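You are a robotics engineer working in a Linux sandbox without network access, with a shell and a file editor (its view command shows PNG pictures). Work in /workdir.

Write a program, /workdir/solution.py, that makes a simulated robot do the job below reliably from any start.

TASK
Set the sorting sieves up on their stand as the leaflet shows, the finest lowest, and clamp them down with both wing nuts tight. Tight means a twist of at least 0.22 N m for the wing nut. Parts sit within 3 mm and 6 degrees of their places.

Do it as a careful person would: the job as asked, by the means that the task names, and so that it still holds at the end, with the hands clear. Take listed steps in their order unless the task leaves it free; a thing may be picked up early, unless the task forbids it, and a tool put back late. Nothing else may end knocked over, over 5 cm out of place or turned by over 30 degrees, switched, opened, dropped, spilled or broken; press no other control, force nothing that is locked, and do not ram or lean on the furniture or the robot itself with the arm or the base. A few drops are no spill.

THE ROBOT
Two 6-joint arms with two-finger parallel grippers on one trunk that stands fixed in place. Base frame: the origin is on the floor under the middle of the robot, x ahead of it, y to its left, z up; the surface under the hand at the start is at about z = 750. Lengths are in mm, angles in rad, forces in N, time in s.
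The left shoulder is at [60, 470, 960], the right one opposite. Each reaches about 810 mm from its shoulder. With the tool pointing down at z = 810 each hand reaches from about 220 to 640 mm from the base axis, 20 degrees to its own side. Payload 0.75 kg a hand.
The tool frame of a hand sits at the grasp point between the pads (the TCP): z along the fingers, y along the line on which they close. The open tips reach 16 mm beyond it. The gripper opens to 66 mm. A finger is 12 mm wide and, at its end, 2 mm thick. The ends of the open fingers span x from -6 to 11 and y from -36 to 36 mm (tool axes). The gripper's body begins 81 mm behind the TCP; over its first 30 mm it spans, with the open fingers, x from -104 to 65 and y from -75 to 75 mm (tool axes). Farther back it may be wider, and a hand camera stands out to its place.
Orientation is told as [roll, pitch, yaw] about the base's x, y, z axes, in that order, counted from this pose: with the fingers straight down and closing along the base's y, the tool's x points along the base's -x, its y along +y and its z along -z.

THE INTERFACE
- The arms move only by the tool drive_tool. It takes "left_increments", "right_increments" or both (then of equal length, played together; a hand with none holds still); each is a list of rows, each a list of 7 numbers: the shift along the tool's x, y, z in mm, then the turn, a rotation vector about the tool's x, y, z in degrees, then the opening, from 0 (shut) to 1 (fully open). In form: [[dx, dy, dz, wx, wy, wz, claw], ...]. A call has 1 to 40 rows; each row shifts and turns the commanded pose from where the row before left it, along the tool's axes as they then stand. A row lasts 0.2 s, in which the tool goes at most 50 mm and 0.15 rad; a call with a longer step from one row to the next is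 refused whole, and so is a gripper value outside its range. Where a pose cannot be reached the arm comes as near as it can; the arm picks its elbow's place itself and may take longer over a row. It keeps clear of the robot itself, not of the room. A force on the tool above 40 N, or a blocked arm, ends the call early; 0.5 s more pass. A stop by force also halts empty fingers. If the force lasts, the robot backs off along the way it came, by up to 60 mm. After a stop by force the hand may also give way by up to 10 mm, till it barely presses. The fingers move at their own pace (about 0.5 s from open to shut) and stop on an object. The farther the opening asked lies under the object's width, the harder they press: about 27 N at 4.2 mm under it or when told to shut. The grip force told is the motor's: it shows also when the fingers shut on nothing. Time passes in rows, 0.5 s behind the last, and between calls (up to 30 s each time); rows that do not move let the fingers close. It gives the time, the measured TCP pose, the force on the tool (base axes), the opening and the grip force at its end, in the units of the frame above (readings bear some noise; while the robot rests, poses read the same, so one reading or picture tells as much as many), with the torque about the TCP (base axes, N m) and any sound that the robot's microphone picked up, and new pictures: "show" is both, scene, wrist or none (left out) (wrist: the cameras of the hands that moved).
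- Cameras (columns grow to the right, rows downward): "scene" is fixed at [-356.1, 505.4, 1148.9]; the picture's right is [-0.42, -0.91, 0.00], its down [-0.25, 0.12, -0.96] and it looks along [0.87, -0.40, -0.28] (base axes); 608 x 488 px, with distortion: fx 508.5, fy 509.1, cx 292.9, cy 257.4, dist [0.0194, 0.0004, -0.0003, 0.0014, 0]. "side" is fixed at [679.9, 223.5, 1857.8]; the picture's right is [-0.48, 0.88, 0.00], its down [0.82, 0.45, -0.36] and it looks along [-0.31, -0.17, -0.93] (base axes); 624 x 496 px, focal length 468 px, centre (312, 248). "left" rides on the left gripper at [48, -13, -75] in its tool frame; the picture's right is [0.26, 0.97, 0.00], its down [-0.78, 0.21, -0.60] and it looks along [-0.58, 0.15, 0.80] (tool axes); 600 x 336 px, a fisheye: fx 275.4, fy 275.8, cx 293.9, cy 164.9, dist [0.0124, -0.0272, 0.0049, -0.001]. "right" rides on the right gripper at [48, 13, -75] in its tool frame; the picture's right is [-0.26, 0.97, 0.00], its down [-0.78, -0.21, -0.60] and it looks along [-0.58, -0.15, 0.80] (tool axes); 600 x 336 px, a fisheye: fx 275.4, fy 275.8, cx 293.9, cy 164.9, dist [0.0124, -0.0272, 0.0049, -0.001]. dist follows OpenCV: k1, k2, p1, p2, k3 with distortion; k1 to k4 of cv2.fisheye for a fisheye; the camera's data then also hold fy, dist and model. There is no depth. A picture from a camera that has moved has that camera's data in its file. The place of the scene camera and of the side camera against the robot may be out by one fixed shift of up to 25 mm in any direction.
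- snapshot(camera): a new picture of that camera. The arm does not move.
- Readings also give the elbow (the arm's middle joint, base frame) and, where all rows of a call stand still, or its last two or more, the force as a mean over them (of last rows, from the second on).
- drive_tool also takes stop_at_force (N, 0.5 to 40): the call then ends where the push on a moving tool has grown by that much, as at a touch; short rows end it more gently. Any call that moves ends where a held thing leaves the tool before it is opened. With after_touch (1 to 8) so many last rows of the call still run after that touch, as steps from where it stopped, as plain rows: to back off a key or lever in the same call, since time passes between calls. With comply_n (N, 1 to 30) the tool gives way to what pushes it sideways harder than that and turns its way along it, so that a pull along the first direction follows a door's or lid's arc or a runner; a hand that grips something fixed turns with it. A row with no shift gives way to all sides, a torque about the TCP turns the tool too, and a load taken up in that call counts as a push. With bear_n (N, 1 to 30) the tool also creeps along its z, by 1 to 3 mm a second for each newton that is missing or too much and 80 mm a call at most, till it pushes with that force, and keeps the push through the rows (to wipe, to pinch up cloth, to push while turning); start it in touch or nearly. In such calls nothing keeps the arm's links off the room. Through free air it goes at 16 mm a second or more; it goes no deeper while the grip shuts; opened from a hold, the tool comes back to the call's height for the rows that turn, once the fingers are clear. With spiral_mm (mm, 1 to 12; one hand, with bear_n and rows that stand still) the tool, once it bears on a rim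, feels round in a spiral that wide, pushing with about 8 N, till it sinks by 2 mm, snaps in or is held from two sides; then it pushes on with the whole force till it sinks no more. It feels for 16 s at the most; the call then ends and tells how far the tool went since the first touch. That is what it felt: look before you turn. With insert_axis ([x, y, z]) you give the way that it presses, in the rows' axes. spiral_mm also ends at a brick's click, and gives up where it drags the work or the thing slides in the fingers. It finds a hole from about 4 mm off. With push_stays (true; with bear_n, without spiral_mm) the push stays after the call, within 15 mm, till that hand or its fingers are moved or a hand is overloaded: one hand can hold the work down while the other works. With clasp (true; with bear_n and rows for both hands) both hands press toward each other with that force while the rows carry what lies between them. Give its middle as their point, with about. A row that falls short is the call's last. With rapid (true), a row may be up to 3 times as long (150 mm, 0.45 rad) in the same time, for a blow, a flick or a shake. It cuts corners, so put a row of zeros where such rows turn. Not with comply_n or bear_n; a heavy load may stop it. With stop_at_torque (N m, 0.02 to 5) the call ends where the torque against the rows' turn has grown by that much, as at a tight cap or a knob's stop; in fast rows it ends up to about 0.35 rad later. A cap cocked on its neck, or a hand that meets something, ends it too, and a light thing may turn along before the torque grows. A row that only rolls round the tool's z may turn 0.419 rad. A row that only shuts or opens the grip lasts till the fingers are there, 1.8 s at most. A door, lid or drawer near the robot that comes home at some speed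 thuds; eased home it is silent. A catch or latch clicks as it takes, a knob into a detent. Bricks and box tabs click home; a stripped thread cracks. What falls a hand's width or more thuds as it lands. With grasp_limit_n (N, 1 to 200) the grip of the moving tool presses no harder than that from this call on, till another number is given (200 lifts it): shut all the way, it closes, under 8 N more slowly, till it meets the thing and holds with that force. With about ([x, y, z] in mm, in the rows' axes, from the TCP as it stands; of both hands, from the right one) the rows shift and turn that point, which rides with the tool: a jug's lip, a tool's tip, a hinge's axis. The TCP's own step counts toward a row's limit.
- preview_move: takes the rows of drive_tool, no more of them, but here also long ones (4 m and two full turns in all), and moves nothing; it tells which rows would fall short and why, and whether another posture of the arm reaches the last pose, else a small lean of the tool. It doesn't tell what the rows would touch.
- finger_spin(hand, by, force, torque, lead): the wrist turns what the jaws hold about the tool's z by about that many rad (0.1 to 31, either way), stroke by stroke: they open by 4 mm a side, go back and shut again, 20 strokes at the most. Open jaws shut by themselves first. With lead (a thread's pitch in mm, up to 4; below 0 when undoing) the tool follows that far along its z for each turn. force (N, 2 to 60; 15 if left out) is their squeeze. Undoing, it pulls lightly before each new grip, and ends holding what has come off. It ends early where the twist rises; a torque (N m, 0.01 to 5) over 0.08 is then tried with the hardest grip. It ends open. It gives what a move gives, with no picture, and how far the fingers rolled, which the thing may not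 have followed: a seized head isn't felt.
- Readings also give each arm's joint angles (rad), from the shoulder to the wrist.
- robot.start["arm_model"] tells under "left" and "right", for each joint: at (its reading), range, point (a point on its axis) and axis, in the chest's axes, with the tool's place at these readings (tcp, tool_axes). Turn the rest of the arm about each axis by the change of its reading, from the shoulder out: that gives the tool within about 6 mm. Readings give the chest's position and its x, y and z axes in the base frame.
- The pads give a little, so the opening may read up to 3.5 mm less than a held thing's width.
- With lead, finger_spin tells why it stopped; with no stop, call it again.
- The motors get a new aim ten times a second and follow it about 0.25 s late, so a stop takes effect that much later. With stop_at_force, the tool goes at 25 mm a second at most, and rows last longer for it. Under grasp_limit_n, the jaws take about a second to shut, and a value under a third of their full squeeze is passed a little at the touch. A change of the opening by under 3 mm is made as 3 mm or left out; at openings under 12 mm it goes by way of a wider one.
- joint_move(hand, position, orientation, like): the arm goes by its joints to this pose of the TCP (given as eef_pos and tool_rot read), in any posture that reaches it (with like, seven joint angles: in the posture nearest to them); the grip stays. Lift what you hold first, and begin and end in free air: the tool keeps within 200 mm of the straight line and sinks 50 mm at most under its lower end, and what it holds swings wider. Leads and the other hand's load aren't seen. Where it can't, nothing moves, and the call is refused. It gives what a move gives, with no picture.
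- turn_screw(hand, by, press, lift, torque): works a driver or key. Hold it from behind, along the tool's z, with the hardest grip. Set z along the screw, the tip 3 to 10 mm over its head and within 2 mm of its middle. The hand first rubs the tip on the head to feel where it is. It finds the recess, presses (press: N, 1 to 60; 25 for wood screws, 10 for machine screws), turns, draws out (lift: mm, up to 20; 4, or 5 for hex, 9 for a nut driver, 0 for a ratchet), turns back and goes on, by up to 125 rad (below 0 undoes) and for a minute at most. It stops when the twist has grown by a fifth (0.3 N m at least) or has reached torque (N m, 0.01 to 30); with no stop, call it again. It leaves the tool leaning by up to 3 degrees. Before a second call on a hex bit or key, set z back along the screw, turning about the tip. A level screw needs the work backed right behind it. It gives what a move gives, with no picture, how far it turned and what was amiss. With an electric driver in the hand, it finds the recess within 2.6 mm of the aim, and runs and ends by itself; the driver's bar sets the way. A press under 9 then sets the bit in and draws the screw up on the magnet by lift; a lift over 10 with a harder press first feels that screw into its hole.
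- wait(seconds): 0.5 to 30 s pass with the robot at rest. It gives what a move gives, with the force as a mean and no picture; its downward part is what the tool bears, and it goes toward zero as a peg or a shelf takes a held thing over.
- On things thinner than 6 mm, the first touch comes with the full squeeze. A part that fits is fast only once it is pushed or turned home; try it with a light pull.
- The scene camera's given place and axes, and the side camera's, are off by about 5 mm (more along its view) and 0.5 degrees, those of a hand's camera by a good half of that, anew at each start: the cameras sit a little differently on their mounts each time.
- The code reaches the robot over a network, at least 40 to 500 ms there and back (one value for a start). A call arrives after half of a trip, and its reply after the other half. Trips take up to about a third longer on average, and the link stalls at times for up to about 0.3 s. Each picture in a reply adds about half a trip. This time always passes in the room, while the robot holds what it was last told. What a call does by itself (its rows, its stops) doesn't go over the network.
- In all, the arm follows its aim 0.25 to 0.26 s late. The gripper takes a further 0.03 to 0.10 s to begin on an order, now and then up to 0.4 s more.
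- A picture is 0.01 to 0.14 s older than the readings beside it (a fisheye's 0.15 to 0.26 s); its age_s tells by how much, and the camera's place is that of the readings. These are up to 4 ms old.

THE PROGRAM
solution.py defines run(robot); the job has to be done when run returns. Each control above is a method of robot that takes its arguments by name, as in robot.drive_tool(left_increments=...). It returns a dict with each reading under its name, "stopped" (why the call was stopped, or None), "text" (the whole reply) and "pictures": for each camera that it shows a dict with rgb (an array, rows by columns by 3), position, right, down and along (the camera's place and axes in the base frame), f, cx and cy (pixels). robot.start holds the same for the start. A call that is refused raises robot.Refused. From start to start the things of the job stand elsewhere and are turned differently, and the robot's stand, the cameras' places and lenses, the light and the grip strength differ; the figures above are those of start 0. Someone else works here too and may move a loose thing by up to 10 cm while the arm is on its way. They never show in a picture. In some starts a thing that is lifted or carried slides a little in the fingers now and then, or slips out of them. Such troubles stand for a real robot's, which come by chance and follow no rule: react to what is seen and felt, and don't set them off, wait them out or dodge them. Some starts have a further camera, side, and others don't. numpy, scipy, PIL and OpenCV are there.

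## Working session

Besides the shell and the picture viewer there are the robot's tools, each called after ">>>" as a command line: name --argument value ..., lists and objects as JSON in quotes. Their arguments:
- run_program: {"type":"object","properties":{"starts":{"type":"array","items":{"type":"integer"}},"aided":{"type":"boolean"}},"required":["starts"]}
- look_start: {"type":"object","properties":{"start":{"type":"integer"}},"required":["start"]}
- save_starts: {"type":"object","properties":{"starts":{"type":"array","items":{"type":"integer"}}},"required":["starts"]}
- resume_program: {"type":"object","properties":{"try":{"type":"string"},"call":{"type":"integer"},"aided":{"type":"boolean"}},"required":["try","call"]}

Start 0 reads:
t: 0.0
left_eef_pos: [345.0, 72.7, 971.1]
left_tool_rot: [0.019, 0.014, -0.003]
left_ft_force: [0.2, 0.3, -0.3]
left_moment: [-0.02, -0.03, 0.0]
left_grip_width: 66.0
left_grasp_force: 0.1
left_joint angles: [0.948, 0.496, 0.0, 1.159, 0.0, 1.513, 0.944]
left_elbow: [174.0, 312.0, 1196.0]
right_eef_pos: [358.1, -214.9, 1050.6]
right_tool_rot: [-0.014, 0.016, 0.002]
right_ft_force: [-0.4, -0.2, -0.3]
right_moment: [-0.01, -0.01, 0.01]
right_grip_width: 66.0
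right_grasp_force: 0.0
right_joint angles: [0.709, 0.126, 0.0, 1.445, 0.0, 1.593, 0.705]
right_elbow: [134.0, -407.0, 1249.9]
chest position: [0.0, 0.0, 960.0]
chest axes: [[1.0, -0.0002, 0.0], [0.0002, 1.0, 0.0], [0.0, 0.0, 1.0]]
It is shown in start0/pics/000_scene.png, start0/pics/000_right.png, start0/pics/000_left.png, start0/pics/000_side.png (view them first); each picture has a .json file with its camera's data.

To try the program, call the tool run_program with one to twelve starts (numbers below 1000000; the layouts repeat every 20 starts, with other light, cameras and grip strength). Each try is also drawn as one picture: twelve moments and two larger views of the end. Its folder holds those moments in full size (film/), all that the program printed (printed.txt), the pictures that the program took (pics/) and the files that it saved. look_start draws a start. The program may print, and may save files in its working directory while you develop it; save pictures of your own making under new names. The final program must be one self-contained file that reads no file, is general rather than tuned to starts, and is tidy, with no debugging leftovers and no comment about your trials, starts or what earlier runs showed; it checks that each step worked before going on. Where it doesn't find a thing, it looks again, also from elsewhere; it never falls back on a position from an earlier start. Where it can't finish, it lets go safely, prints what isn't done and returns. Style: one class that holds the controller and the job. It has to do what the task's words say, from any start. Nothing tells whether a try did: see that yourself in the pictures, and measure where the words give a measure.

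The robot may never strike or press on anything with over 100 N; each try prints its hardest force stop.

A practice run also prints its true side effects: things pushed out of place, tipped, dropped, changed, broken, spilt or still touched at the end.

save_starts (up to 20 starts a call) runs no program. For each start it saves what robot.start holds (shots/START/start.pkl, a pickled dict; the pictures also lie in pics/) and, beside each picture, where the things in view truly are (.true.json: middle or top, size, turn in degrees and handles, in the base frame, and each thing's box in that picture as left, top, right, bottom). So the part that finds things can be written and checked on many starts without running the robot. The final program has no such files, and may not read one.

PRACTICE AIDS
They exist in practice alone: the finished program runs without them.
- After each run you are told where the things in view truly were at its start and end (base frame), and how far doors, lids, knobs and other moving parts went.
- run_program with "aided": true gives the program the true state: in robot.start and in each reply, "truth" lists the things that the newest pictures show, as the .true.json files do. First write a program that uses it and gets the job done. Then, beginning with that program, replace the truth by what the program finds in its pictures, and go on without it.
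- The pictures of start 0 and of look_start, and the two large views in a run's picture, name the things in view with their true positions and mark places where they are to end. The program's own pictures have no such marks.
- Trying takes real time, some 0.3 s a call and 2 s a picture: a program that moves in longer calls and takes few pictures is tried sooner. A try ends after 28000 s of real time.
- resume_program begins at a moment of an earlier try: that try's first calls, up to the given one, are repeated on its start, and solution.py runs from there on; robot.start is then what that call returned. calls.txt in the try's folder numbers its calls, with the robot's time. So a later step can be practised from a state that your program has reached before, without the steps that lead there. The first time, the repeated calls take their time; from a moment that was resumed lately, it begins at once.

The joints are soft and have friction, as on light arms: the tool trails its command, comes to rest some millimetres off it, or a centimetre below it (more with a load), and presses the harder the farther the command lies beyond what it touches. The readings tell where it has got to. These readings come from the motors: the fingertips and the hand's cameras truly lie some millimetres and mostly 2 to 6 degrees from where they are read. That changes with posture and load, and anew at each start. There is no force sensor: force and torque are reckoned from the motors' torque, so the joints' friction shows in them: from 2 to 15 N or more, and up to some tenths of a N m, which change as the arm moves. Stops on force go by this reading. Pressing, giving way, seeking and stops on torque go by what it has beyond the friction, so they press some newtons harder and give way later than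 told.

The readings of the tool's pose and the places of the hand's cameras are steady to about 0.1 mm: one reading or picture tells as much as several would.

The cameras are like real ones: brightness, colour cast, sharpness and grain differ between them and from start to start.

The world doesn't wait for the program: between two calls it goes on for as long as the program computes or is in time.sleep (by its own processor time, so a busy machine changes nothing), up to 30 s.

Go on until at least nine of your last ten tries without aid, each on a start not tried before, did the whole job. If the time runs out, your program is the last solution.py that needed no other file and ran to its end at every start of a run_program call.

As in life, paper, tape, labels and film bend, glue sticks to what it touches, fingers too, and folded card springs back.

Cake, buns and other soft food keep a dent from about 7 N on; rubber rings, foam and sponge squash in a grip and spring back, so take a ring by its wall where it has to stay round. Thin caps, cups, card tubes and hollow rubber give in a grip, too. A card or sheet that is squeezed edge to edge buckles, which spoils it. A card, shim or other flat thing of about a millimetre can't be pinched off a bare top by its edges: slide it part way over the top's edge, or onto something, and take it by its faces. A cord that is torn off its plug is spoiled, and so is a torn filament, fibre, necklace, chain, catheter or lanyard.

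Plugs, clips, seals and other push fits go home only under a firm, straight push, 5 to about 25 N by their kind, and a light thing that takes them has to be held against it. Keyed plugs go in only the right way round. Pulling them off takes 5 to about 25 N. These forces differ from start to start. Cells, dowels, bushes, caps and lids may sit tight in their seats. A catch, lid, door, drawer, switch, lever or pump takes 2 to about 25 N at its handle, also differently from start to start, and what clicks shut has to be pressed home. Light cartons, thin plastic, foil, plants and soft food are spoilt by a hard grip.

```bash
cd /workdir; ls -laR . | head -60; nproc; free -g; python3 -c "import cv2, numpy, scipy; print(cv2.__version__, numpy.__version__, scipy.__version__)"; pip list 2>/dev/null
```

```text
.:
total 16
drwxr-xr-x  4 agent agent 4096 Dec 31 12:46 .
drwxr-xr-x 22 root  root  4096 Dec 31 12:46 ..
drwxr-xr-x  2 agent agent 4096 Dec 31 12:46 pics
drwxr-xr-x  3 agent agent 4096 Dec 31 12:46 start0

./pics:
total 8
drwxr-xr-x 2 agent agent 4096 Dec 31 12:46 .
drwxr-xr-x 4 agent agent 4096 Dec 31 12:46 ..

./start0:
total 12
drwxr-xr-x 3 agent agent 4096 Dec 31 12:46 .
drwxr-xr-x 4 agent agent 4096 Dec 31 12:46 ..
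drwxr-xr-x 2 agent agent 4096 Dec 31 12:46 pics

./start0/pics:
total 1628
drwxr-xr-x 2 agent agent   4096 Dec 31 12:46 .
drwxr-xr-x 3 agent agent   4096 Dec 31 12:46 ..
-rw-r--r-- 1 agent agent    270 Jan  1  1970 000_left.json
-rw-r--r-- 1 agent agent 337965 Jan  1  1970 000_left.png
-rw-r--r-- 1 agent agent    273 Jan  1  1970 000_right.json
-rw-r--r-- 1 agent agent 327007 Jan  1  1970 000_right.png
-rw-r--r-- 1 agent agent    275 Jan  1  1970 000_scene.json
-rw-r--r-- 1 agent agent 422333 Jan  1  1970 000_scene.png
-rw-r--r-- 1 agent agent    196 Jan  1  1970 000_side.json
-rw-r--r-- 1 agent agent 546228 Jan  1  1970 000_side.png
2
               total        used        free      shared  buff/cache   available
Mem:               3           0           3           0           0           3
Swap:              0           0           0
4.12.0 2.3.5 1.16.1
```

View /workdir/start0/pics/000_scene.png

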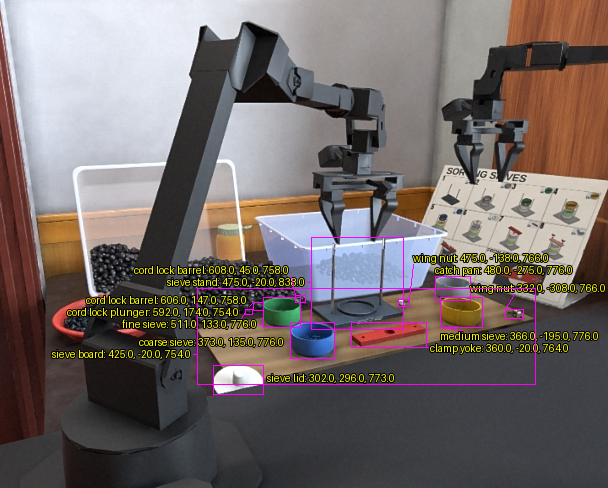

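View /workdir/start0/pics/000_right.png

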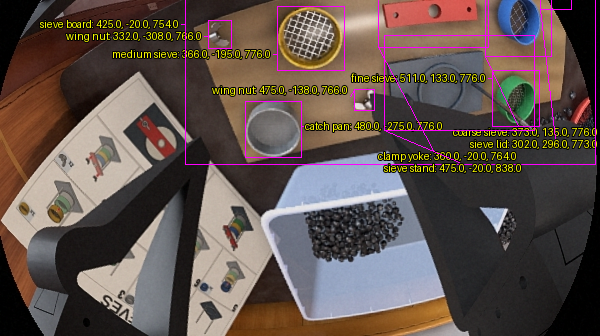

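View /workdir/start0/pics/000_left.png

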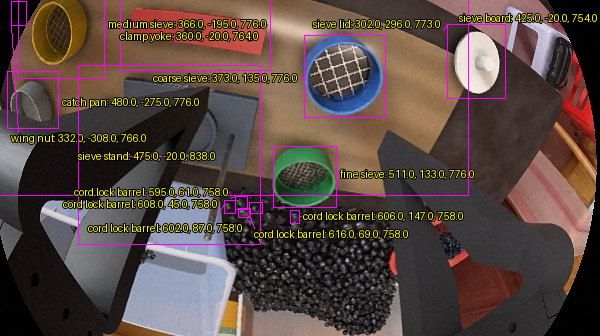

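View /workdir/start0/pics/000_side.png

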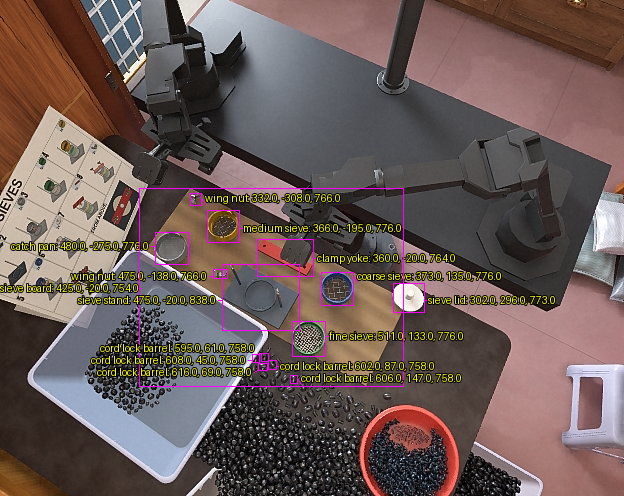

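>>> save_starts --starts '[0,1,2,3,4,5,6,7,8,9,10,11,12,13,14,15,16,17,18,19]'

```text
shots/0: start.pkl, pics/000_scene.true.json, pics/000_right.true.json, pics/000_left.true.json, pics/000_side.true.json
shots/1: start.pkl, pics/000_scene.true.json, pics/000_right.true.json, pics/000_left.true.json, pics/000_side.true.json
shots/2: start.pkl, pics/000_scene.true.json, pics/000_right.true.json, pics/000_left.true.json, pics/000_side.true.json
shots/3: start.pkl, pics/000_scene.true.json, pics/000_right.true.json, pics/000_left.true.json, pics/000_side.true.json
shots/4: start.pkl, pics/000_scene.true.json, pics/000_right.true.json, pics/000_left.true.json, pics/000_side.true.json
shots/5: start.pkl, pics/000_scene.true.json, pics/000_right.true.json, pics/000_left.true.json, pics/000_side.true.json
shots/6: start.pkl, pics/000_scene.true.json, pics/000_right.true.json, pics/000_left.true.json, pics/000_side.true.json
shots/7: start.pkl, pics/000_scene.true.json, pics/000_right.true.json, pics/000_left.true.json, pics/000_side.true.json
shots/8: start.pkl, pics/000_scene.true.json, pics/000_right.true.json, pics/000_left.true.json, pics/000_side.true.json
shots/9: start.pkl, pics/000_scene.true.json, pics/000_right.true.json, pics/000_left.true.json, pics/000_side.true.json
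shots/10: start.pkl, pics/000_scene.true.json, pics/000_right.true.json, pics/000_left.true.json, pics/000_side.true.json
shots/11: start.pkl, pics/000_scene.true.json, pics/000_right.true.json, pics/000_left.true.json, pics/000_side.true.json
shots/12: start.pkl, pics/000_scene.true.json, pics/000_right.true.json, pics/000_left.true.json, pics/000_side.true.json
shots/13: start.pkl, pics/000_scene.true.json, pics/000_right.true.json, pics/000_left.true.json, pics/000_side.true.json
shots/14: start.pkl, pics/000_scene.true.json, pics/000_right.true.json, pics/000_left.true.json, pics/000_side.true.json
shots/15: start.pkl, pics/000_scene.true.json, pics/000_right.true.json, pics/000_left.true.json, pics/000_side.true.json
shots/16: start.pkl, pics/000_scene.true.json, pics/000_right.true.json, pics/000_left.true.json, pics/000_side.true.json
shots/17: start.pkl, pics/000_scene.true.json, pics/000_right.true.json, pics/000_left.true.json, pics/000_side.true.json
shots/18: start.pkl, pics/000_scene.true.json, pics/000_right.true.json, pics/000_left.true.json, pics/000_side.true.json
shots/19: start.pkl, pics/000_scene.true.json, pics/000_right.true.json, pics/000_left.true.json, pics/000_side.true.json
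```

```bash
cd /workdir; cat start0/pics/*.json; ls -R shots | head -40
```

```text
{"position": [297.5, 60.1, 1046.5], "right": [-0.252, 0.9675, 0.0234], "down": [0.7858, 0.1905, 0.5884], "along": [0.5648, 0.1668, -0.8082], "f": 275.4, "cx": 293.9, "cy": 164.9, "fy": 275.8, "dist": [0.0124, -0.0272, 0.0049, -0.001], "model": "fisheye", "age_s": 0.255}{"position": [311.1, -200.7, 1125.6], "right": [0.2545, 0.967, -0.0172], "down": [0.7861, -0.1964, 0.5861], "along": [0.5633, -0.1627, -0.8101], "f": 275.4, "cx": 293.9, "cy": 164.9, "fy": 275.8, "dist": [0.0124, -0.0272, 0.0049, -0.001], "model": "fisheye", "age_s": 0.19}{"position": [-356.1, 505.4, 1148.9], "right": [-0.4171, -0.9089, 0.0], "down": [-0.251, 0.1152, -0.9611], "along": [0.8735, -0.4009, -0.2761], "f": 508.5, "cx": 292.9, "cy": 257.4, "fy": 509.1, "dist": [0.0194, 0.0004, -0.0003, 0.0014, 0], "model": "radial", "age_s": 0.024}{"position": [679.9, 223.5, 1857.8], "right": [-0.4825, 0.8759, 0.0], "down": [0.8182, 0.4507, -0.3571], "along": [-0.3128, -0.1723, -0.9341], "f": 468.3, "cx": 312.0, "cy": 248.0, "age_s": 0.047}shots:
0
1
10
11
12
13
14
15
16
17
18
19
2
3
4
5
6
7
8
9

shots/0:
pics
start.pkl

shots/0/pics:
000_left.json
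000_left.png
000_left.true.json
000_right.json
000_right.png
000_right.true.json
000_scene.json
000_scene.png
000_scene.true.json
000_side.json
000_side.png
000_side.true.json
```

```bash
cd /workdir; cat shots/0/pics/000_side.true.json; echo; python3 -c "
import pickle
d=pickle.load(open('shots/0/start.pkl','rb'))
for k,v in d.items():
    if k=='pictures':
        for c,p in v.items(): print(c,{a:(b if a!='rgb' else b.shape) for a,b in p.items()})
    else: print(k,':',v)
"
```

```text
{"time_s": 0.0, "things": [{"name": "catch pan", "centre": [480.0, -275.0, 776.0], "size": [77.0, 77.0, 34.0], "yaw": -90.0, "tilt": 0, "foot_top_z": [759.0, 793.0], "box": [155, 232, 188, 264]}, {"name": "fine sieve", "centre": [511.0, 133.0, 776.0], "size": [77.0, 77.0, 34.0], "yaw": 83.0, "tilt": 0, "foot_top_z": [759.0, 793.0], "box": [292, 321, 325, 356]}, {"name": "medium sieve", "centre": [366.0, -195.0, 776.0], "size": [77.0, 77.0, 34.0], "yaw": -34.0, "tilt": 0, "foot_top_z": [759.0, 793.0], "box": [207, 210, 239, 242]}, {"name": "coarse sieve", "centre": [373.0, 135.0, 776.0], "size": [77.0, 77.0, 34.0], "yaw": 36.0, "tilt": 0, "foot_top_z": [759.0, 793.0], "box": [321, 272, 353, 305]}, {"name": "sieve lid", "centre": [302.0, 296.0, 773.0], "size": [76.0, 76.0, 30.0], "yaw": 116.0, "tilt": 14, "foot_top_z": [746.0, 800.0], "box": [393, 283, 424, 312]}, {"name": "clamp yoke", "centre": [360.0, -20.0, 764.0], "size": [144.0, 32.0, 10.0], "yaw": -90.0, "tilt": 0, "foot_top_z": [759.0, 769.0], "box": [257, 239, 313, 276]}, {"name": "wing nut", "centre": [475.0, -138.0, 766.0], "size": [35.0, 15.0, 19.0], "yaw": -56.0, "tilt": 90, "foot_top_z": [759.0, 774.0], "box": [213, 269, 227, 278]}, {"name": "wing nut", "centre": [332.0, -308.0, 766.0], "size": [35.0, 15.0, 19.0], "yaw": -174.0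, "tilt": 90, "foot_top_z": [759.0, 774.0], "box": [190, 193, 201, 205]}, {"name": "sieve board", "centre": [425.0, -20.0, 754.0], "size": [640.0, 230.0, 9.0], "yaw": -90.0, "tilt": 0, "foot_top_z": [750.0, 759.0], "box": [139, 188, 403, 386]}, {"name": "sieve stand", "centre": [475.0, -20.0, 838.0], "size": [160.0, 100.0, 158.0], "yaw": -90.0, "tilt": 0, "foot_top_z": [759.0, 917.0], "box": [222, 264, 299, 330]}, {"name": "cord lock barrel", "centre": [595.0, 61.0, 758.0], "size": [15.0, 16.0, 17.0], "yaw": 119.0, "tilt": 90, "foot_top_z": [748.0, 767.0], "box": [261, 353, 268, 361]}, {"name": "cord lock barrel", "centre": [602.0, 87.0, 758.0], "size": [15.0, 16.0, 17.0], "yaw": -33.0, "tilt": 88, "foot_top_z": [746.0, 769.0], "box": [268, 360, 276, 369]}, {"name": "cord lock barrel", "centre": [608.0, 45.0, 758.0], "size": [15.0, 16.0, 17.0], "yaw": 121.0, "tilt": 90, "foot_top_z": [748.0, 767.0], "box": [252, 354, 259, 362]}, {"name": "cord lock barrel", "centre": [616.0, 69.0, 758.0], "size": [15.0, 16.0, 17.0], "yaw": 16.0, "tilt": 88, "foot_top_z": [747.0, 769.0], "box": [258, 363, 267, 370]}, {"name": "cord lock barrel", "centre": [606.0, 147.0, 758.0], "size": [15.0, 16.0, 17.0], "yaw": 106.0, "tilt": 88, "foot_top_z": [746.0, 769.0], "box": [290, 375, 297, 383]}, {"name": "cord lock plunger", "centre": [592.0, 174.0, 754.0], "size": [9.0, 9.0, 12.0], "yaw": -69.0, "tilt": 86, "foot_top_z": [748.0, 760.0]}]}
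stopped : None
text : t: 0.0
left_eef_pos: [345.0, 72.7, 971.1]
left_tool_rot: [0.019, 0.014, -0.003]
left_ft_force: [0.2, 0.3, -0.3]
left_moment: [-0.02, -0.03, 0.0]
left_grip_width: 66.0
left_grasp_force: 0.1
left_joint angles: [0.948, 0.496, 0.0, 1.159, 0.0, 1.513, 0.944]
left_elbow: [174.0, 312.0, 1196.0]
right_eef_pos: [358.1, -214.9, 1050.6]
right_tool_rot: [-0.014, 0.016, 0.002]
right_ft_force: [-0.4, -0.2, -0.3]
right_moment: [-0.01, -0.01, 0.01]
right_grip_width: 66.0
right_grasp_force: 0.0
right_joint angles: [0.709, 0.126, 0.0, 1.445, 0.0, 1.593, 0.705]
right_elbow: [134.0, -407.0, 1249.9]
chest position: [0.0, 0.0, 960.0]
chest axes: [[1.0, -0.0002, 0.0], [0.0002, 1.0, 0.0], [0.0, 0.0, 1.0]]
t : 0.0
left_eef_pos : [345.0, 72.7, 971.1]
left_tool_rot : [0.019, 0.014, -0.003]
left_ft_force : [0.2, 0.3, -0.3]
left_moment : [-0.02, -0.03, 0.0]
left_grip_width : 66.0
left_grasp_force : 0.1
left_joint angles : [0.948, 0.496, 0.0, 1.159, 0.0, 1.513, 0.944]
left_elbow : [174.0, 312.0, 1196.0]
right_eef_pos : [358.1, -214.9, 1050.6]
right_tool_rot : [-0.014, 0.016, 0.002]
right_ft_force : [-0.4, -0.2, -0.3]
right_moment : [-0.01, -0.01, 0.01]
right_grip_width : 66.0
right_grasp_force : 0.0
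right_joint angles : [0.709, 0.126, 0.0, 1.445, 0.0, 1.593, 0.705]
right_elbow : [134.0, -407.0, 1249.9]
chest position : [0.0, 0.0, 960.0]
chest axes : [[1.0, -0.0002, 0.0], [0.0002, 1.0, 0.0], [0.0, 0.0, 1.0]]
scene {'position': array([-356.1,  505.4, 1148.9]), 'right': array([-0.4171, -0.9089,  0.    ]), 'down': array([-0.251 ,  0.1152, -0.9611]), 'along': array([ 0.8735, -0.4009, -0.2761]), 'f': 508.5, 'cx': 292.9, 'cy': 257.4, 'fy': 509.1, 'dist': array([ 0.0194,  0.0004, -0.0003,  0.0014,  0.    ]), 'model': 'radial', 'age_s': 0.024, 'rgb': (488, 608, 3)}
right {'position': array([ 311.1, -200.7, 1125.6]), 'right': array([ 0.2545,  0.967 , -0.0172]), 'down': array([ 0.7861, -0.1964,  0.5861]), 'along': array([ 0.5633, -0.1627, -0.8101]), 'f': 275.4, 'cx': 293.9, 'cy': 164.9, 'fy': 275.8, 'dist': array([ 0.0124, -0.0272,  0.0049, -0.001 ]), 'model': 'fisheye', 'age_s': 0.19, 'rgb': (336, 600, 3)}
left {'position': array([ 297.5,   60.1, 1046.5]), 'right': array([-0.252 ,  0.9675,  0.0234]), 'down': array([0.7858, 0.1905, 0.5884]), 'along': array([ 0.5648,  0.1668, -0.8082]), 'f': 275.4, 'cx': 293.9, 'cy': 164.9, 'fy': 275.8, 'dist': array([ 0.0124, -0.0272,  0.0049, -0.001 ]), 'model': 'fisheye', 'age_s': 0.255, 'rgb': (336, 600, 3)}
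side {'position': array([ 679.9,  223.5, 1857.8]), 'right': array([-0.4825,  0.8759,  0.    ]), 'down': array([ 0.8182,  0.4507, -0.3571]), 'along': array([-0.3128, -0.1723, -0.9341]), 'f': 468.3, 'cx': 312.0, 'cy': 248.0, 'age_s': 0.047, 'rgb': (496, 624, 3)}
arm_model : {'left': {'at': [0.94806, 0.49498, 0.0, 1.15838, 0.0007, 1.51337, 0.94387], 'range': [[-3.05433, 3.05433], [-1.81514, 1.22173], [0.0, 0.0], [0.03491, 3.10669], [-3.05433, 3.05433], [-1.8326, 2.19911], [-3.05433, 3.05433]], 'point': [[60.0, 470.0, -48.0], [60.0, 470.0, 0.0], [60.0, 470.0, 0.0], [173.7, 311.7, 235.7], [289.9, 149.8, 219.2], [348.1, 68.8, 211.0], [346.5, 70.9, 106.3]], 'axis': [[0.0, 0.0, -1.0], [0.8123, 0.5832, 0.0], [0.0, 0.0, 0.0], [0.8123, 0.5832, 0.0], [-0.5812, 0.8095, 0.0825], [0.8123, 0.5833, -0.0006], [0.0152, -0.02, 0.9997]], 'slides': [False, False, False, False, False, False, False], 'tcp': [345.1, 72.8, 11.3], 'tool_axes': [[-0.9999, 0.0033, 0.0144], [0.0035, 0.9998, 0.02], [-0.0144, 0.02, -0.9997]]}, 'right': {'at': [0.70791, 0.12636, 0.0, 1.44426, 0.0007, 1.59261, 0.70494], 'range': [[-3.05433, 3.05433], [-1.81514, 1.22173], [0.0, 0.0], [0.03491, 3.10669], [-3.05433, 3.05433], [-1.8326, 2.19911], [-3.05433, 3.05433]], 'point': [[60.0, -470.0, -48.1], [60.0, -470.0, 0.0], [60.0, -470.0, 0.0], [133.6, -407.0, 290.1], [285.5, -277.0, 290.1], [361.5, -211.9, 290.2], [359.7, -213.4, 185.4]], 'axis': [[0.0, 0.0, 1.0], [-0.6502, 0.7597, 0.0], [0.0, 0.0, 0.0], [-0.6502, 0.7597, 0.0], [0.7597, 0.6502, 0.0002], [-0.6502, 0.7597, 0.0008], [-0.0169, -0.0135, -0.9998]], 'slides': [False, False, False, False, False, False, False], 'tcp': [358.2, -214.6, 90.5], 'tool_axes': [[-0.9999, -0.0021, 0.0162], [-0.0023, 0.9999, -0.0135], [-0.0161, -0.0135, -0.9998]]}}
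```

```bash
cd /workdir; mkdir -p tmp; python3 -c "
import cv2, numpy as np
im=cv2.imread('shots/0/pics/000_scene.png')
c=im[150:400,190:608]
cv2.imwrite('tmp/a.png',cv2.resize(c,None,fx=3.5,fy=3.5,interpolation=cv2.INTER_CUBIC))
ims=[cv2.resize(cv2.imread(f'shots/{i}/pics/000_side.png'),(400,318),interpolation=cv2.INTER_AREA) for i in range(20)]
cv2.imwrite('tmp/b.png',np.vstack([np.hstack(ims[i*5:i*5+5]) for i in range(4)]))
"
```

```text
(no output)
```

View /workdir/tmp/a.png

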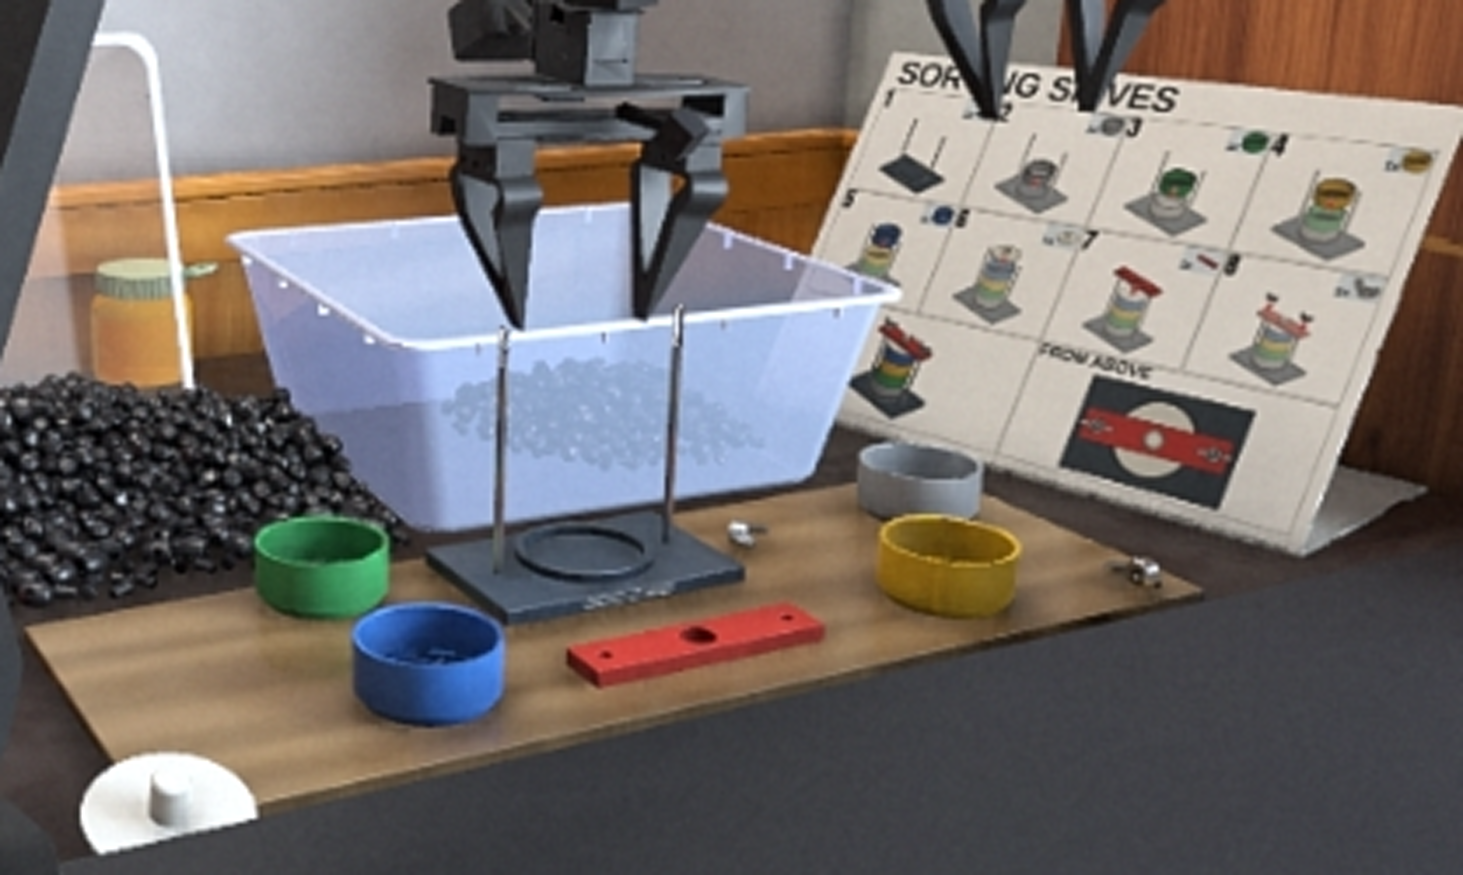

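View /workdir/tmp/b.png

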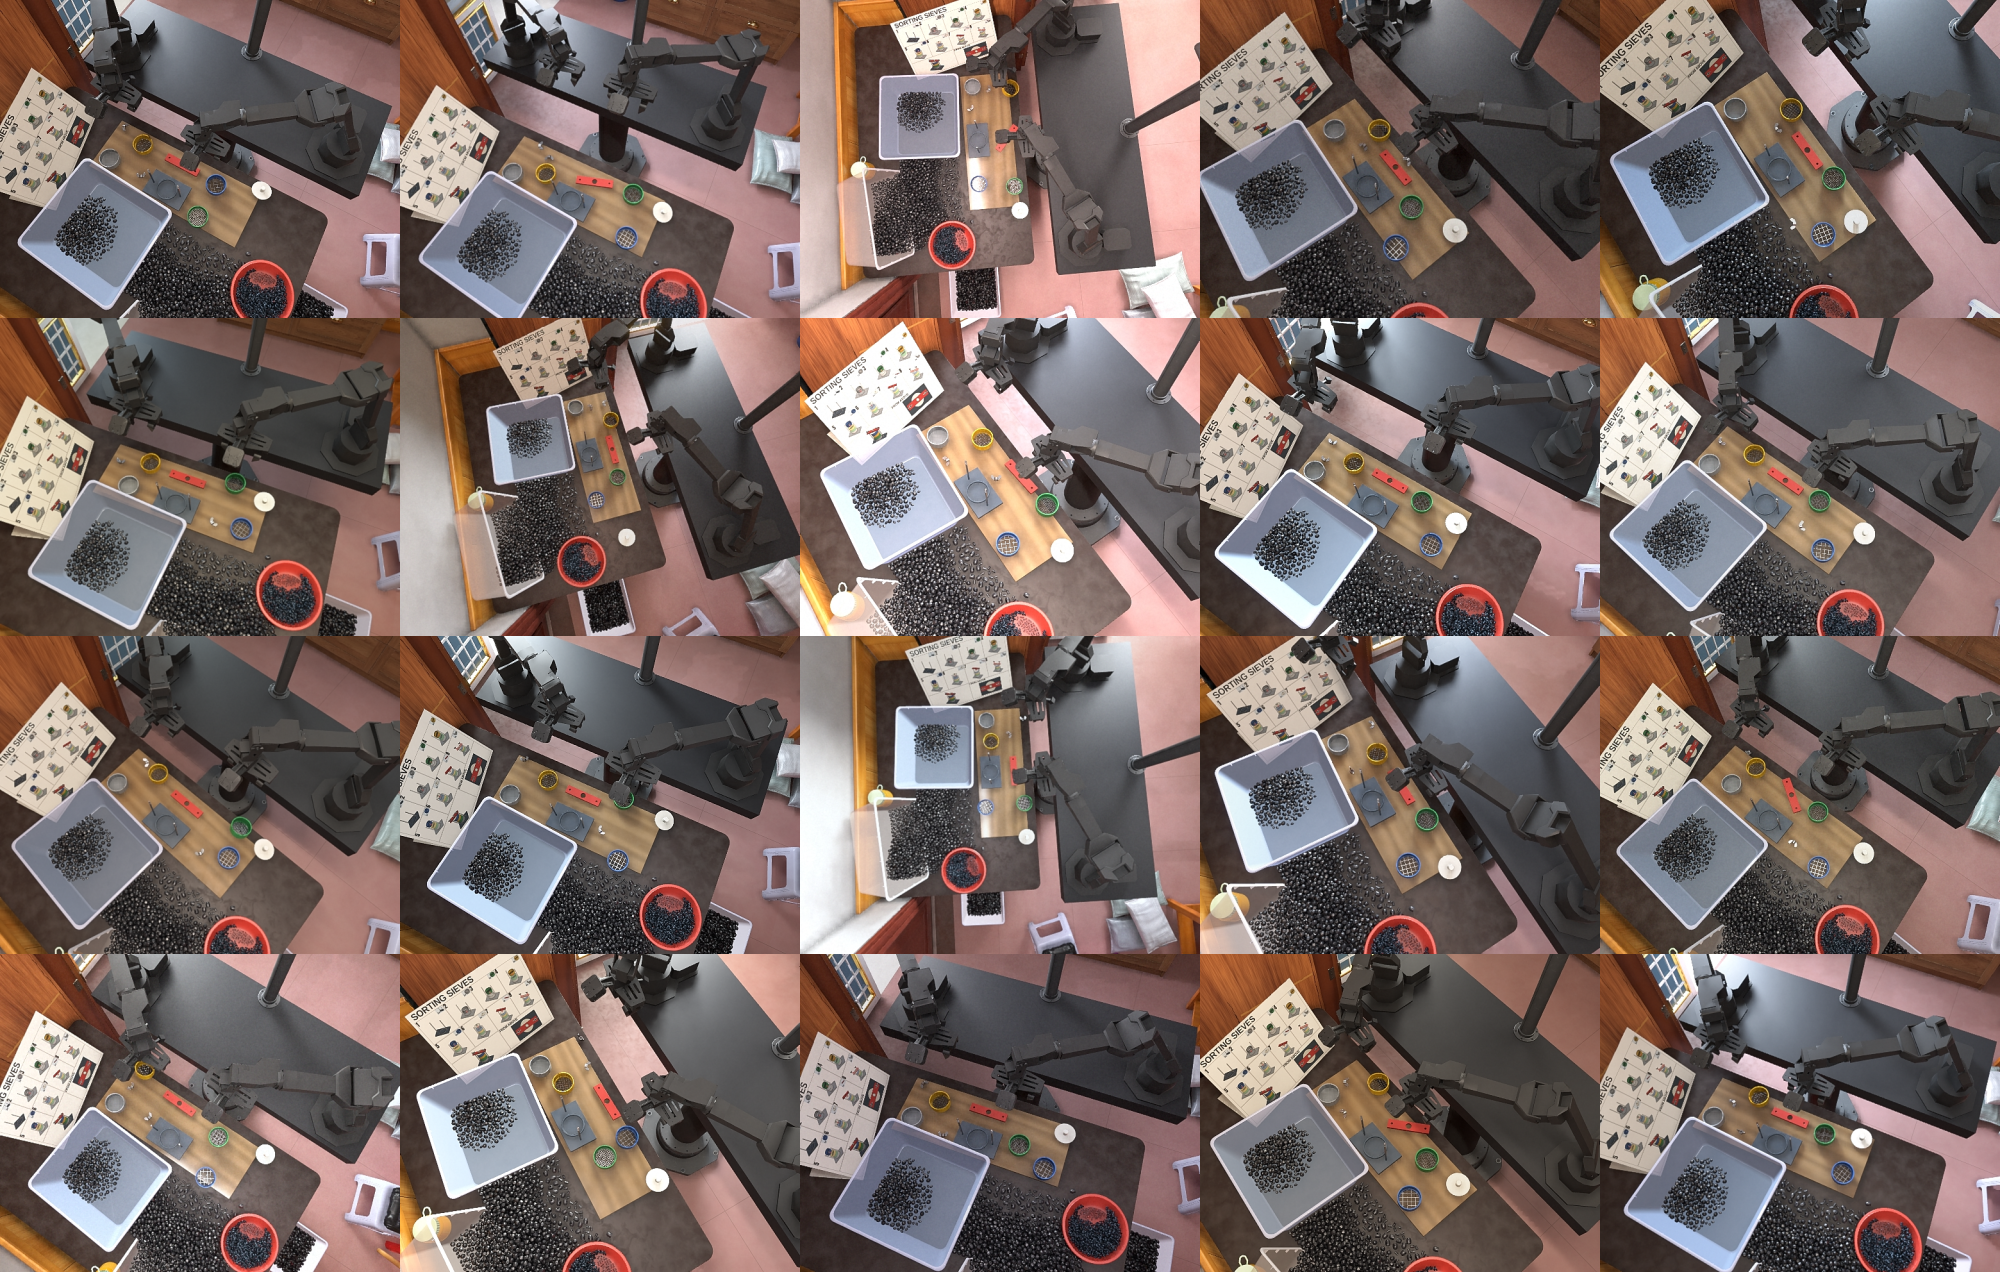

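```bash
cd /workdir; cat > tmp/tr.py <<'E'
import json,glob,pickle
def truth(i):
    out=[]
    for f in glob.glob(f'shots/{i}/pics/*.true.json'):
        for t in json.load(open(f))['things']:
            t=dict(t); t.pop('box',None)
            if t not in out: out.append(t)
    return out
if __name__=='__main__':
  names=set()
  for i in range(20):
    for t in truth(i): names.add(t['name'])
  print(names)
  for n in ['sieve stand','sieve board','catch pan','fine sieve','medium sieve','coarse sieve','sieve lid','clamp yoke','wing nut']:
    print(n)
    for i in range(20):
        print('  ',i,' | '.join(f"{[int(v) for v in t['centre']]} {[int(v) for v in t['size']] if i<1 else ''} y{t['yaw']:.0f} t{t['tilt']}" for t in truth(i) if t['name']==n), end=';' if n!='wing nut' else '\n')
    print(set(tuple(t['size']) for i in range(20) for t in truth(i) if t['name']==n))
E
python3 tmp/tr.py; python3 -c "
import pickle
for i in range(20):
    d=pickle.load(open(f'shots/{i}/start.pkl','rb'))
    print(i,d['left_eef_pos'],d['right_eef_pos'],d['chest position'],d['pictures']['scene']['position'],d['pictures']['left']['f'],d['pictures']['left']['rgb'].shape,d['pictures']['left'].get('model'), d['arm_model']['left']['point'][1])
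"
```

```text
{'coarse sieve', 'sieve stand', 'sieve board', 'sieve leaflet', 'frosted stock box', 'cord lock plunger', 'clamp yoke', 'wing nut', 'cord lock barrel', 'sieve lid', 'fine sieve', 'catch pan', 'medium sieve'}
sieve stand
   0 [475, -20, 838] [160, 100, 158] y-90 t0;   1 [575, 80, 838]  y-90 t0;   2 [475, -20, 838]  y-90 t0;   3 [525, 30, 838]  y-90 t0;   4 [575, 30, 838]  y-90 t0;   5 [475, -70, 838]  y-90 t0;   6 [525, -70, 838]  y-90 t0;   7 [525, -70, 838]  y-90 t0;   8 [575, -20, 838]  y-90 t0;   9 [475, -20, 838]  y-90 t0;   10 [525, 30, 838]  y-90 t0;   11 [475, -20, 838]  y-90 t0;   12 [475, -20, 838]  y-90 t0;   13 [425, -120, 838]  y-90 t0;   14 [575, 30, 838]  y-90 t0;   15 [475, -20, 838]  y-90 t0;   16 [575, -120, 838]  y-90 t0;   17 [475, -70, 838]  y-90 t0;   18 [475, -20, 838]  y-90 t0;   19 [475, -20, 838]  y-90 t0;{(160.0, 100.0, 158.0)}
sieve board
   0 [425, -20, 754] [640, 230, 9] y-90 t0;   1 [525, 80, 754]  y-90 t0;   2 [425, -20, 754]  y-90 t0;   3 [475, 30, 754]  y-90 t0;   4 [525, 30, 754]  y-90 t0;   5 [425, -70, 754]  y-90 t0;   6 [475, -70, 754]  y-90 t0;   7 [475, -70, 754]  y-90 t0;   8 [525, -20, 754]  y-90 t0;   9 [425, -20, 754]  y-90 t0;   10 [475, 30, 754]  y-90 t0;   11 [425, -20, 754]  y-90 t0;   12 [425, -20, 754]  y-90 t0;   13 [375, -120, 754]  y-90 t0;   14 [525, 30, 754]  y-90 t0;   15 [425, -20, 754]  y-90 t0;   16 [525, -120, 754]  y-90 t0;   17 [425, -70, 754]  y-90 t0;   18 [425, -20, 754]  y-90 t0;   19 [425, -20, 754]  y-90 t0;{(640.0, 230.0, 9.0)}
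catch pan
   0 [480, -275, 776] [77, 77, 34] y-90 t0;   1 [580, -175, 776]  y-90 t0;   2 [480, -275, 776]  y-90 t0;   3 [498, -208, 776]  y-14 t0;   4 [580, -225, 776]  y-90 t0;   5 [475, -261, 776]  y177 t0;   6 [530, -325, 776]  y-90 t0;   7 [530, -325, 776]  y-90 t0;   8 [580, -275, 776]  y-90 t0;   9 [480, -275, 776]  y-90 t0;   10 [530, -225, 776]  y-90 t0;   11 [480, -275, 776]  y-90 t0;   12 [480, -275, 776]  y-90 t0;   13 [430, -375, 776]  y-90 t0;   14 [553, -173, 776]  y-95 t0;   15 [480, -275, 776]  y-90 t0;   16 [580, -375, 776]  y-90 t0;   17 [480, -325, 776]  y-90 t0;   18 [480, -275, 776]  y-90 t0;   19 [480, -275, 776]  y-90 t0;{(77.0, 77.0, 34.0)}
fine sieve
   0 [511, 133, 776] [77, 77, 34] y83 t0;   1 [450, 280, 776]  y-71 t0;   2 [327, 209, 776]  y41 t0;   3 [458, 177, 776]  y-107 t0;   4 [447, 160, 776]  y-83 t0;   5 [320, 109, 776]  y-121 t0;   6 [425, 75, 776]  y-65 t0;   7 [361, 103, 776]  y23 t0;   8 [475, 125, 776]  y-65 t0;   9 [355, 128, 776]  y-65 t0;   10 [352, 247, 775]  y62 t14;   11 [312, 131, 776]  y152 t0;   12 [321, 144, 776]  y-63 t0;   13 [300, 34, 776]  y176 t0;   14 [440, 160, 776]  y-90 t0;   15 [366, 136, 776]  y113 t0;   16 [532, 32, 776]  y4 t0;   17 [449, 80, 776]  y84 t0;   18 [375, 125, 776]  y-65 t0;   19 [375, 125, 776]  y-65 t0;{(77.0, 77.0, 34.0)}
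medium sieve
   0 [366, -195, 776] [77, 77, 34] y-34 t0;   1 [524, -58, 776]  y-3 t0;   2 [303, -253, 775]  y99 t15;   3 [373, -112, 776]  y143 t0;   4 [425, -114, 776]  y18 t0;   5 [357, -227, 776]  y-134 t0;   6 [377, -214, 776]  y-139 t0;   7 [403, -228, 776]  y103 t0;   8 [475, -170, 776]  y-40 t0;   9 [352, -169, 776]  y30 t0;   10 [395, -135, 776]  y-109 t0;   11 [364, -170, 776]  y-44 t0;   12 [463, -169, 776]  y-137 t0;   13 [325, -270, 776]  y-40 t0;   14 [442, -144, 776]  y176 t0;   15 [303, -260, 775]  y-62 t14;   16 [536, -274, 776]  y71 t0;   17 [386, -255, 776]  y-4 t0;   18 [319, -198, 776]  y-12 t0;   19 [335, -161, 776]  y87 t0;{(77.0, 77.0, 34.0)}
coarse sieve
   0 [373, 135, 776] [77, 77, 34] y36 t0;   1 [608, 324, 776]  y85 t0;   2 [488, 184, 776]  y-44 t0;   3 [574, 248, 776]  y-173 t0;   4 [580, 285, 776]  y-15 t0;   5 [480, 185, 776]  y-15 t0;   6 [549, 153, 776]  y87 t0;   7 [545, 140, 776]  y-117 t0;   8 [590, 228, 776]  y5 t0;   9 [491, 239, 776]  y-60 t0;   10 [467, 284, 776]  y7 t0;   11 [534, 205, 776]  y177 t0;   12 [508, 152, 776]  y-154 t0;   13 [430, 135, 776]  y-15 t0;   14 [602, 283, 776]  y20 t0;   15 [520, 179, 776]  y-145 t0;   16 [434, 8, 776]  y8 t0;   17 [500, 187, 776]  y168 t0;   18 [501, 186, 776]  y-40 t0;   19 [480, 235, 776]  y-15 t0;{(77.0, 77.0, 34.0)}
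sieve lid
   0 [302, 296, 773] [76, 76, 30] y116 t14;   1 [458, 407, 773]  y-145 t14;   2 [311, 321, 771]  y7 t10;   3 [393, 316, 774]  y155 t0;   4 [469, 314, 774]  y28 t0;   5 [345, 233, 774]  y-117 t0;   6 [459, 350, 765]  y12 t0;   7 [408, 254, 774]  y-60 t16;   8 [474, 267, 774]  y85 t0;   9 [353, 319, 771]  y22 t10;   10 [353, 361, 772]  y-107 t12;   11 [318, 307, 773]  y-25 t14;   12 [319, 309, 773]  y169 t14;   13 [315, 205, 773]  y-175 t15;   14 [457, 383, 770]  y-55 t8;   15 [318, 326, 770]  y-78 t9;   16 [414, 179, 774]  y-23 t0;   17 [346, 223, 774]  y25 t0;   18 [349, 249, 774]  y-157 t0;   19 [329, 253, 774]  y100 t0;{(76.0, 76.0, 30.0)}
clamp yoke
   0 [360, -20, 764] [144, 32, 10] y-90 t0;   1 [464, 124, 764]  y-72 t0;   2 [341, -19, 764]  y-132 t0;   3 [410, 30, 764]  y-90 t0;   4 [460, 30, 764]  y-90 t0;   5 [360, -70, 764]  y-90 t0;   6 [410, -70, 764]  y-90 t0;   7 [368, -37, 764]  y95 t0;   8 [460, -20, 764]  y-90 t0;   9 [360, -20, 764]  y-90 t0;   10 [410, 30, 764]  y-90 t0;   11 [360, -20, 764]  y-90 t0;   12 [360, -20, 764]  y-90 t0;   13 [310, -120, 764]  y-90 t0;   14 [442, 35, 764]  y-123 t0;   15 [338, -67, 764]  y-92 t0;   16 [428, -144, 764]  y-88 t0;   17 [360, -70, 764]  y-90 t0;   18 [339, -9, 764]  y-49 t0;   19 [360, -20, 764]  y-90 t0;{(144.0, 32.0, 10.0)}
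wing nut
   0 [475, -138, 766] [35, 15, 19] y-56 t90 | [332, -308, 766] [35, 15, 19] y-174 t90
   1 [454, -89, 766]  y120 t90 | [422, -148, 766]  y-145 t90
   2 [498, -176, 766]  y37 t90 | [405, -264, 766]  y65 t90
   3 [451, -101, 766]  y97 t90 | [364, 36, 766]  y85 t90
   4 [639, 202, 766]  y57 t90 | [498, -92, 766]  y-98 t90
   5 [488, 82, 766]  y-126 t90 | [384, -349, 766]  y-84 t90
   6 [455, -318, 766]  y104 t90 | [380, -323, 766]  y-114 t90
   7 [552, -234, 766]  y87 t90 | [443, -80, 766]  y-31 t90
   8 [515, -280, 766]  y-81 t90 | [440, -300, 766]  y-81 t90
   9 [461, 130, 766]  y-132 t90 | [378, -310, 766]  y-107 t90
   10 [518, 193, 766]  y-25 t90 | [386, -216, 766]  y61 t90
   11 [456, 103, 766]  y-130 t90 | [320, -308, 766]  y-59 t90
   12 [295, -286, 757]  y11 t90 | [371, -205, 766]  y119 t90
   13 [435, -260, 768]  y-90 t0 | [280, -399, 766]  y74 t90
   14 [586, 156, 766]  y96 t90 | [400, -224, 758]  y-60 t135
   15 [452, -138, 766]  y-10 t90 | [389, -269, 766]  y-7 t90
   16 [390, -423, 759]  y106 t0 | [425, -300, 766]  y-129 t90
   17 [498, -196, 766]  y-68 t90 | [332, -351, 766]  y155 t90
   18 [480, -191, 766]  y82 t90 | [399, -284, 766]  y-129 t90
   19 [485, -160, 768]  y-90 t0 | [393, -245, 766]  y58 t90
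{(35.0, 15.0, 19.0)}
0 [345.0, 72.7, 971.1] [358.1, -214.9, 1050.6] [0.0, 0.0, 960.0] [-356.1  505.4 1148.9] 275.4 (336, 600, 3) fisheye [60.0, 470.0, 0.0]
1 [311.9, 167.7, 1095.5] [278.4, -75.7, 1050.7] [0.1, -0.0, 960.1] [-352.7  306.6 1209.5] 275.4 (336, 600, 3) fisheye [60.0, 470.0, 0.0]
2 [284.0, 54.1, 1042.5] [358.8, -213.7, 1055.6] [0.1, 0.0, 960.0] [-457.3  251.7 1170. ] 275.4 (336, 600, 3) fisheye [60.0, 470.0, 0.0]
3 [337.9, 102.5, 972.3] [310.3, -169.6, 1087.2] [0.1, 0.1, 960.1] [-379.1  250.6 1127. ] 275.4 (336, 600, 3) fisheye [60.0, 470.0, 0.0]
4 [314.5, 163.6, 1050.4] [273.9, -91.3, 1062.5] [0.1, 0.1, 960.0] [-329.6  154.  1256.2] 275.4 (336, 600, 3) fisheye [60.0, 470.0, 0.0]
5 [335.3, 111.3, 1024.1] [357.3, -216.1, 1038.8] [0.1, -0.1, 960.1] [-300.1  423.2 1263.3] 275.4 (336, 600, 3) fisheye [60.0, 470.0, 0.0]
6 [286.9, 39.3, 1061.3] [422.5, -280.6, 1030.6] [0.1, -0.1, 960.1] [-394.2  419.6 1129.8] 275.4 (336, 600, 3) fisheye [60.0, 470.0, 0.0]
7 [345.9, 68.5, 971.4] [343.0, -238.9, 1061.0] [0.2, -0.1, 960.1] [-291.6  424.7 1150.7] 275.4 (336, 600, 3) fisheye [60.0, 470.0, 0.0]
8 [338.5, 101.6, 1035.5] [436.4, -289.7, 1010.0] [-0.1, -0.1, 960.0] [-299.8 -197.8 1168.1] 275.4 (336, 600, 3) fisheye [60.0, 470.0, 0.0]
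9 [325.9, 136.2, 1016.4] [373.0, -187.3, 1011.4] [0.1, 0.1, 960.0] [-317.8  465.6 1273.4] 275.4 (336, 600, 3) fisheye [60.0, 470.0, 0.0]
10 [302.7, 184.4, 1078.8] [331.4, -120.5, 1035.5] [-0.1, -0.0, 960.0] [-735.6  424.4 1208.7] 275.4 (336, 600, 3) fisheye [60.0, 470.0, 0.0]
11 [327.0, 135.8, 1054.4] [266.0, -112.5, 1068.6] [0.0, -0.1, 959.9] [-399.5  395.9 1167.2] 275.4 (336, 600, 3) fisheye [60.0, 470.0, 0.0]
12 [281.0, 67.4, 1054.5] [299.4, -188.8, 1081.1] [-0.1, -0.1, 960.0] [-356.9  462.7 1229.4] 275.4 (336, 600, 3) fisheye [60.0, 470.0, 0.0]
13 [286.3, -23.7, 970.2] [346.3, -424.2, 1077.0] [-0.2, -0.0, 960.1] [-345.5  426.1 1182.7] 275.4 (336, 600, 3) fisheye [60.0, 470.0, 0.0]
14 [321.3, 147.0, 996.1] [385.1, -159.9, 972.9] [0.1, -0.1, 959.9] [-303.7 -108.  1290. ] 275.4 (336, 600, 3) fisheye [60.0, 470.0, 0.0]
15 [274.8, 90.7, 1065.4] [310.5, -169.3, 1060.1] [-0.1, -0.1, 960.0] [-728.7  452.2 1346.7] 275.4 (336, 600, 3) fisheye [60.0, 470.0, 0.0]
16 [352.1, 9.9, 970.9] [316.2, -273.6, 1095.1] [0.1, -0.1, 959.9] [-332.3 -123.5 1256.3] 275.4 (336, 600, 3) fisheye [60.0, 470.0, 0.0]
17 [351.1, 29.8, 970.8] [342.3, -240.1, 1051.3] [-0.1, -0.0, 959.9] [-370.   304.6 1183. ] 275.4 (336, 600, 3) fisheye [60.0, 470.0, 0.0]
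18 [348.4, 51.7, 971.0] [342.4, -239.4, 1001.6] [-0.0, -0.0, 959.9] [-404.5 -211.1 1098.3] 275.4 (336, 600, 3) fisheye [60.0, 470.0, 0.0]
19 [348.6, 49.7, 971.3] [353.0, -223.6, 1039.6] [-0.0, -0.0, 959.8] [-331.2  372.4 1269.9] 275.4 (336, 600, 3) fisheye [60.0, 470.0, 0.0]
```

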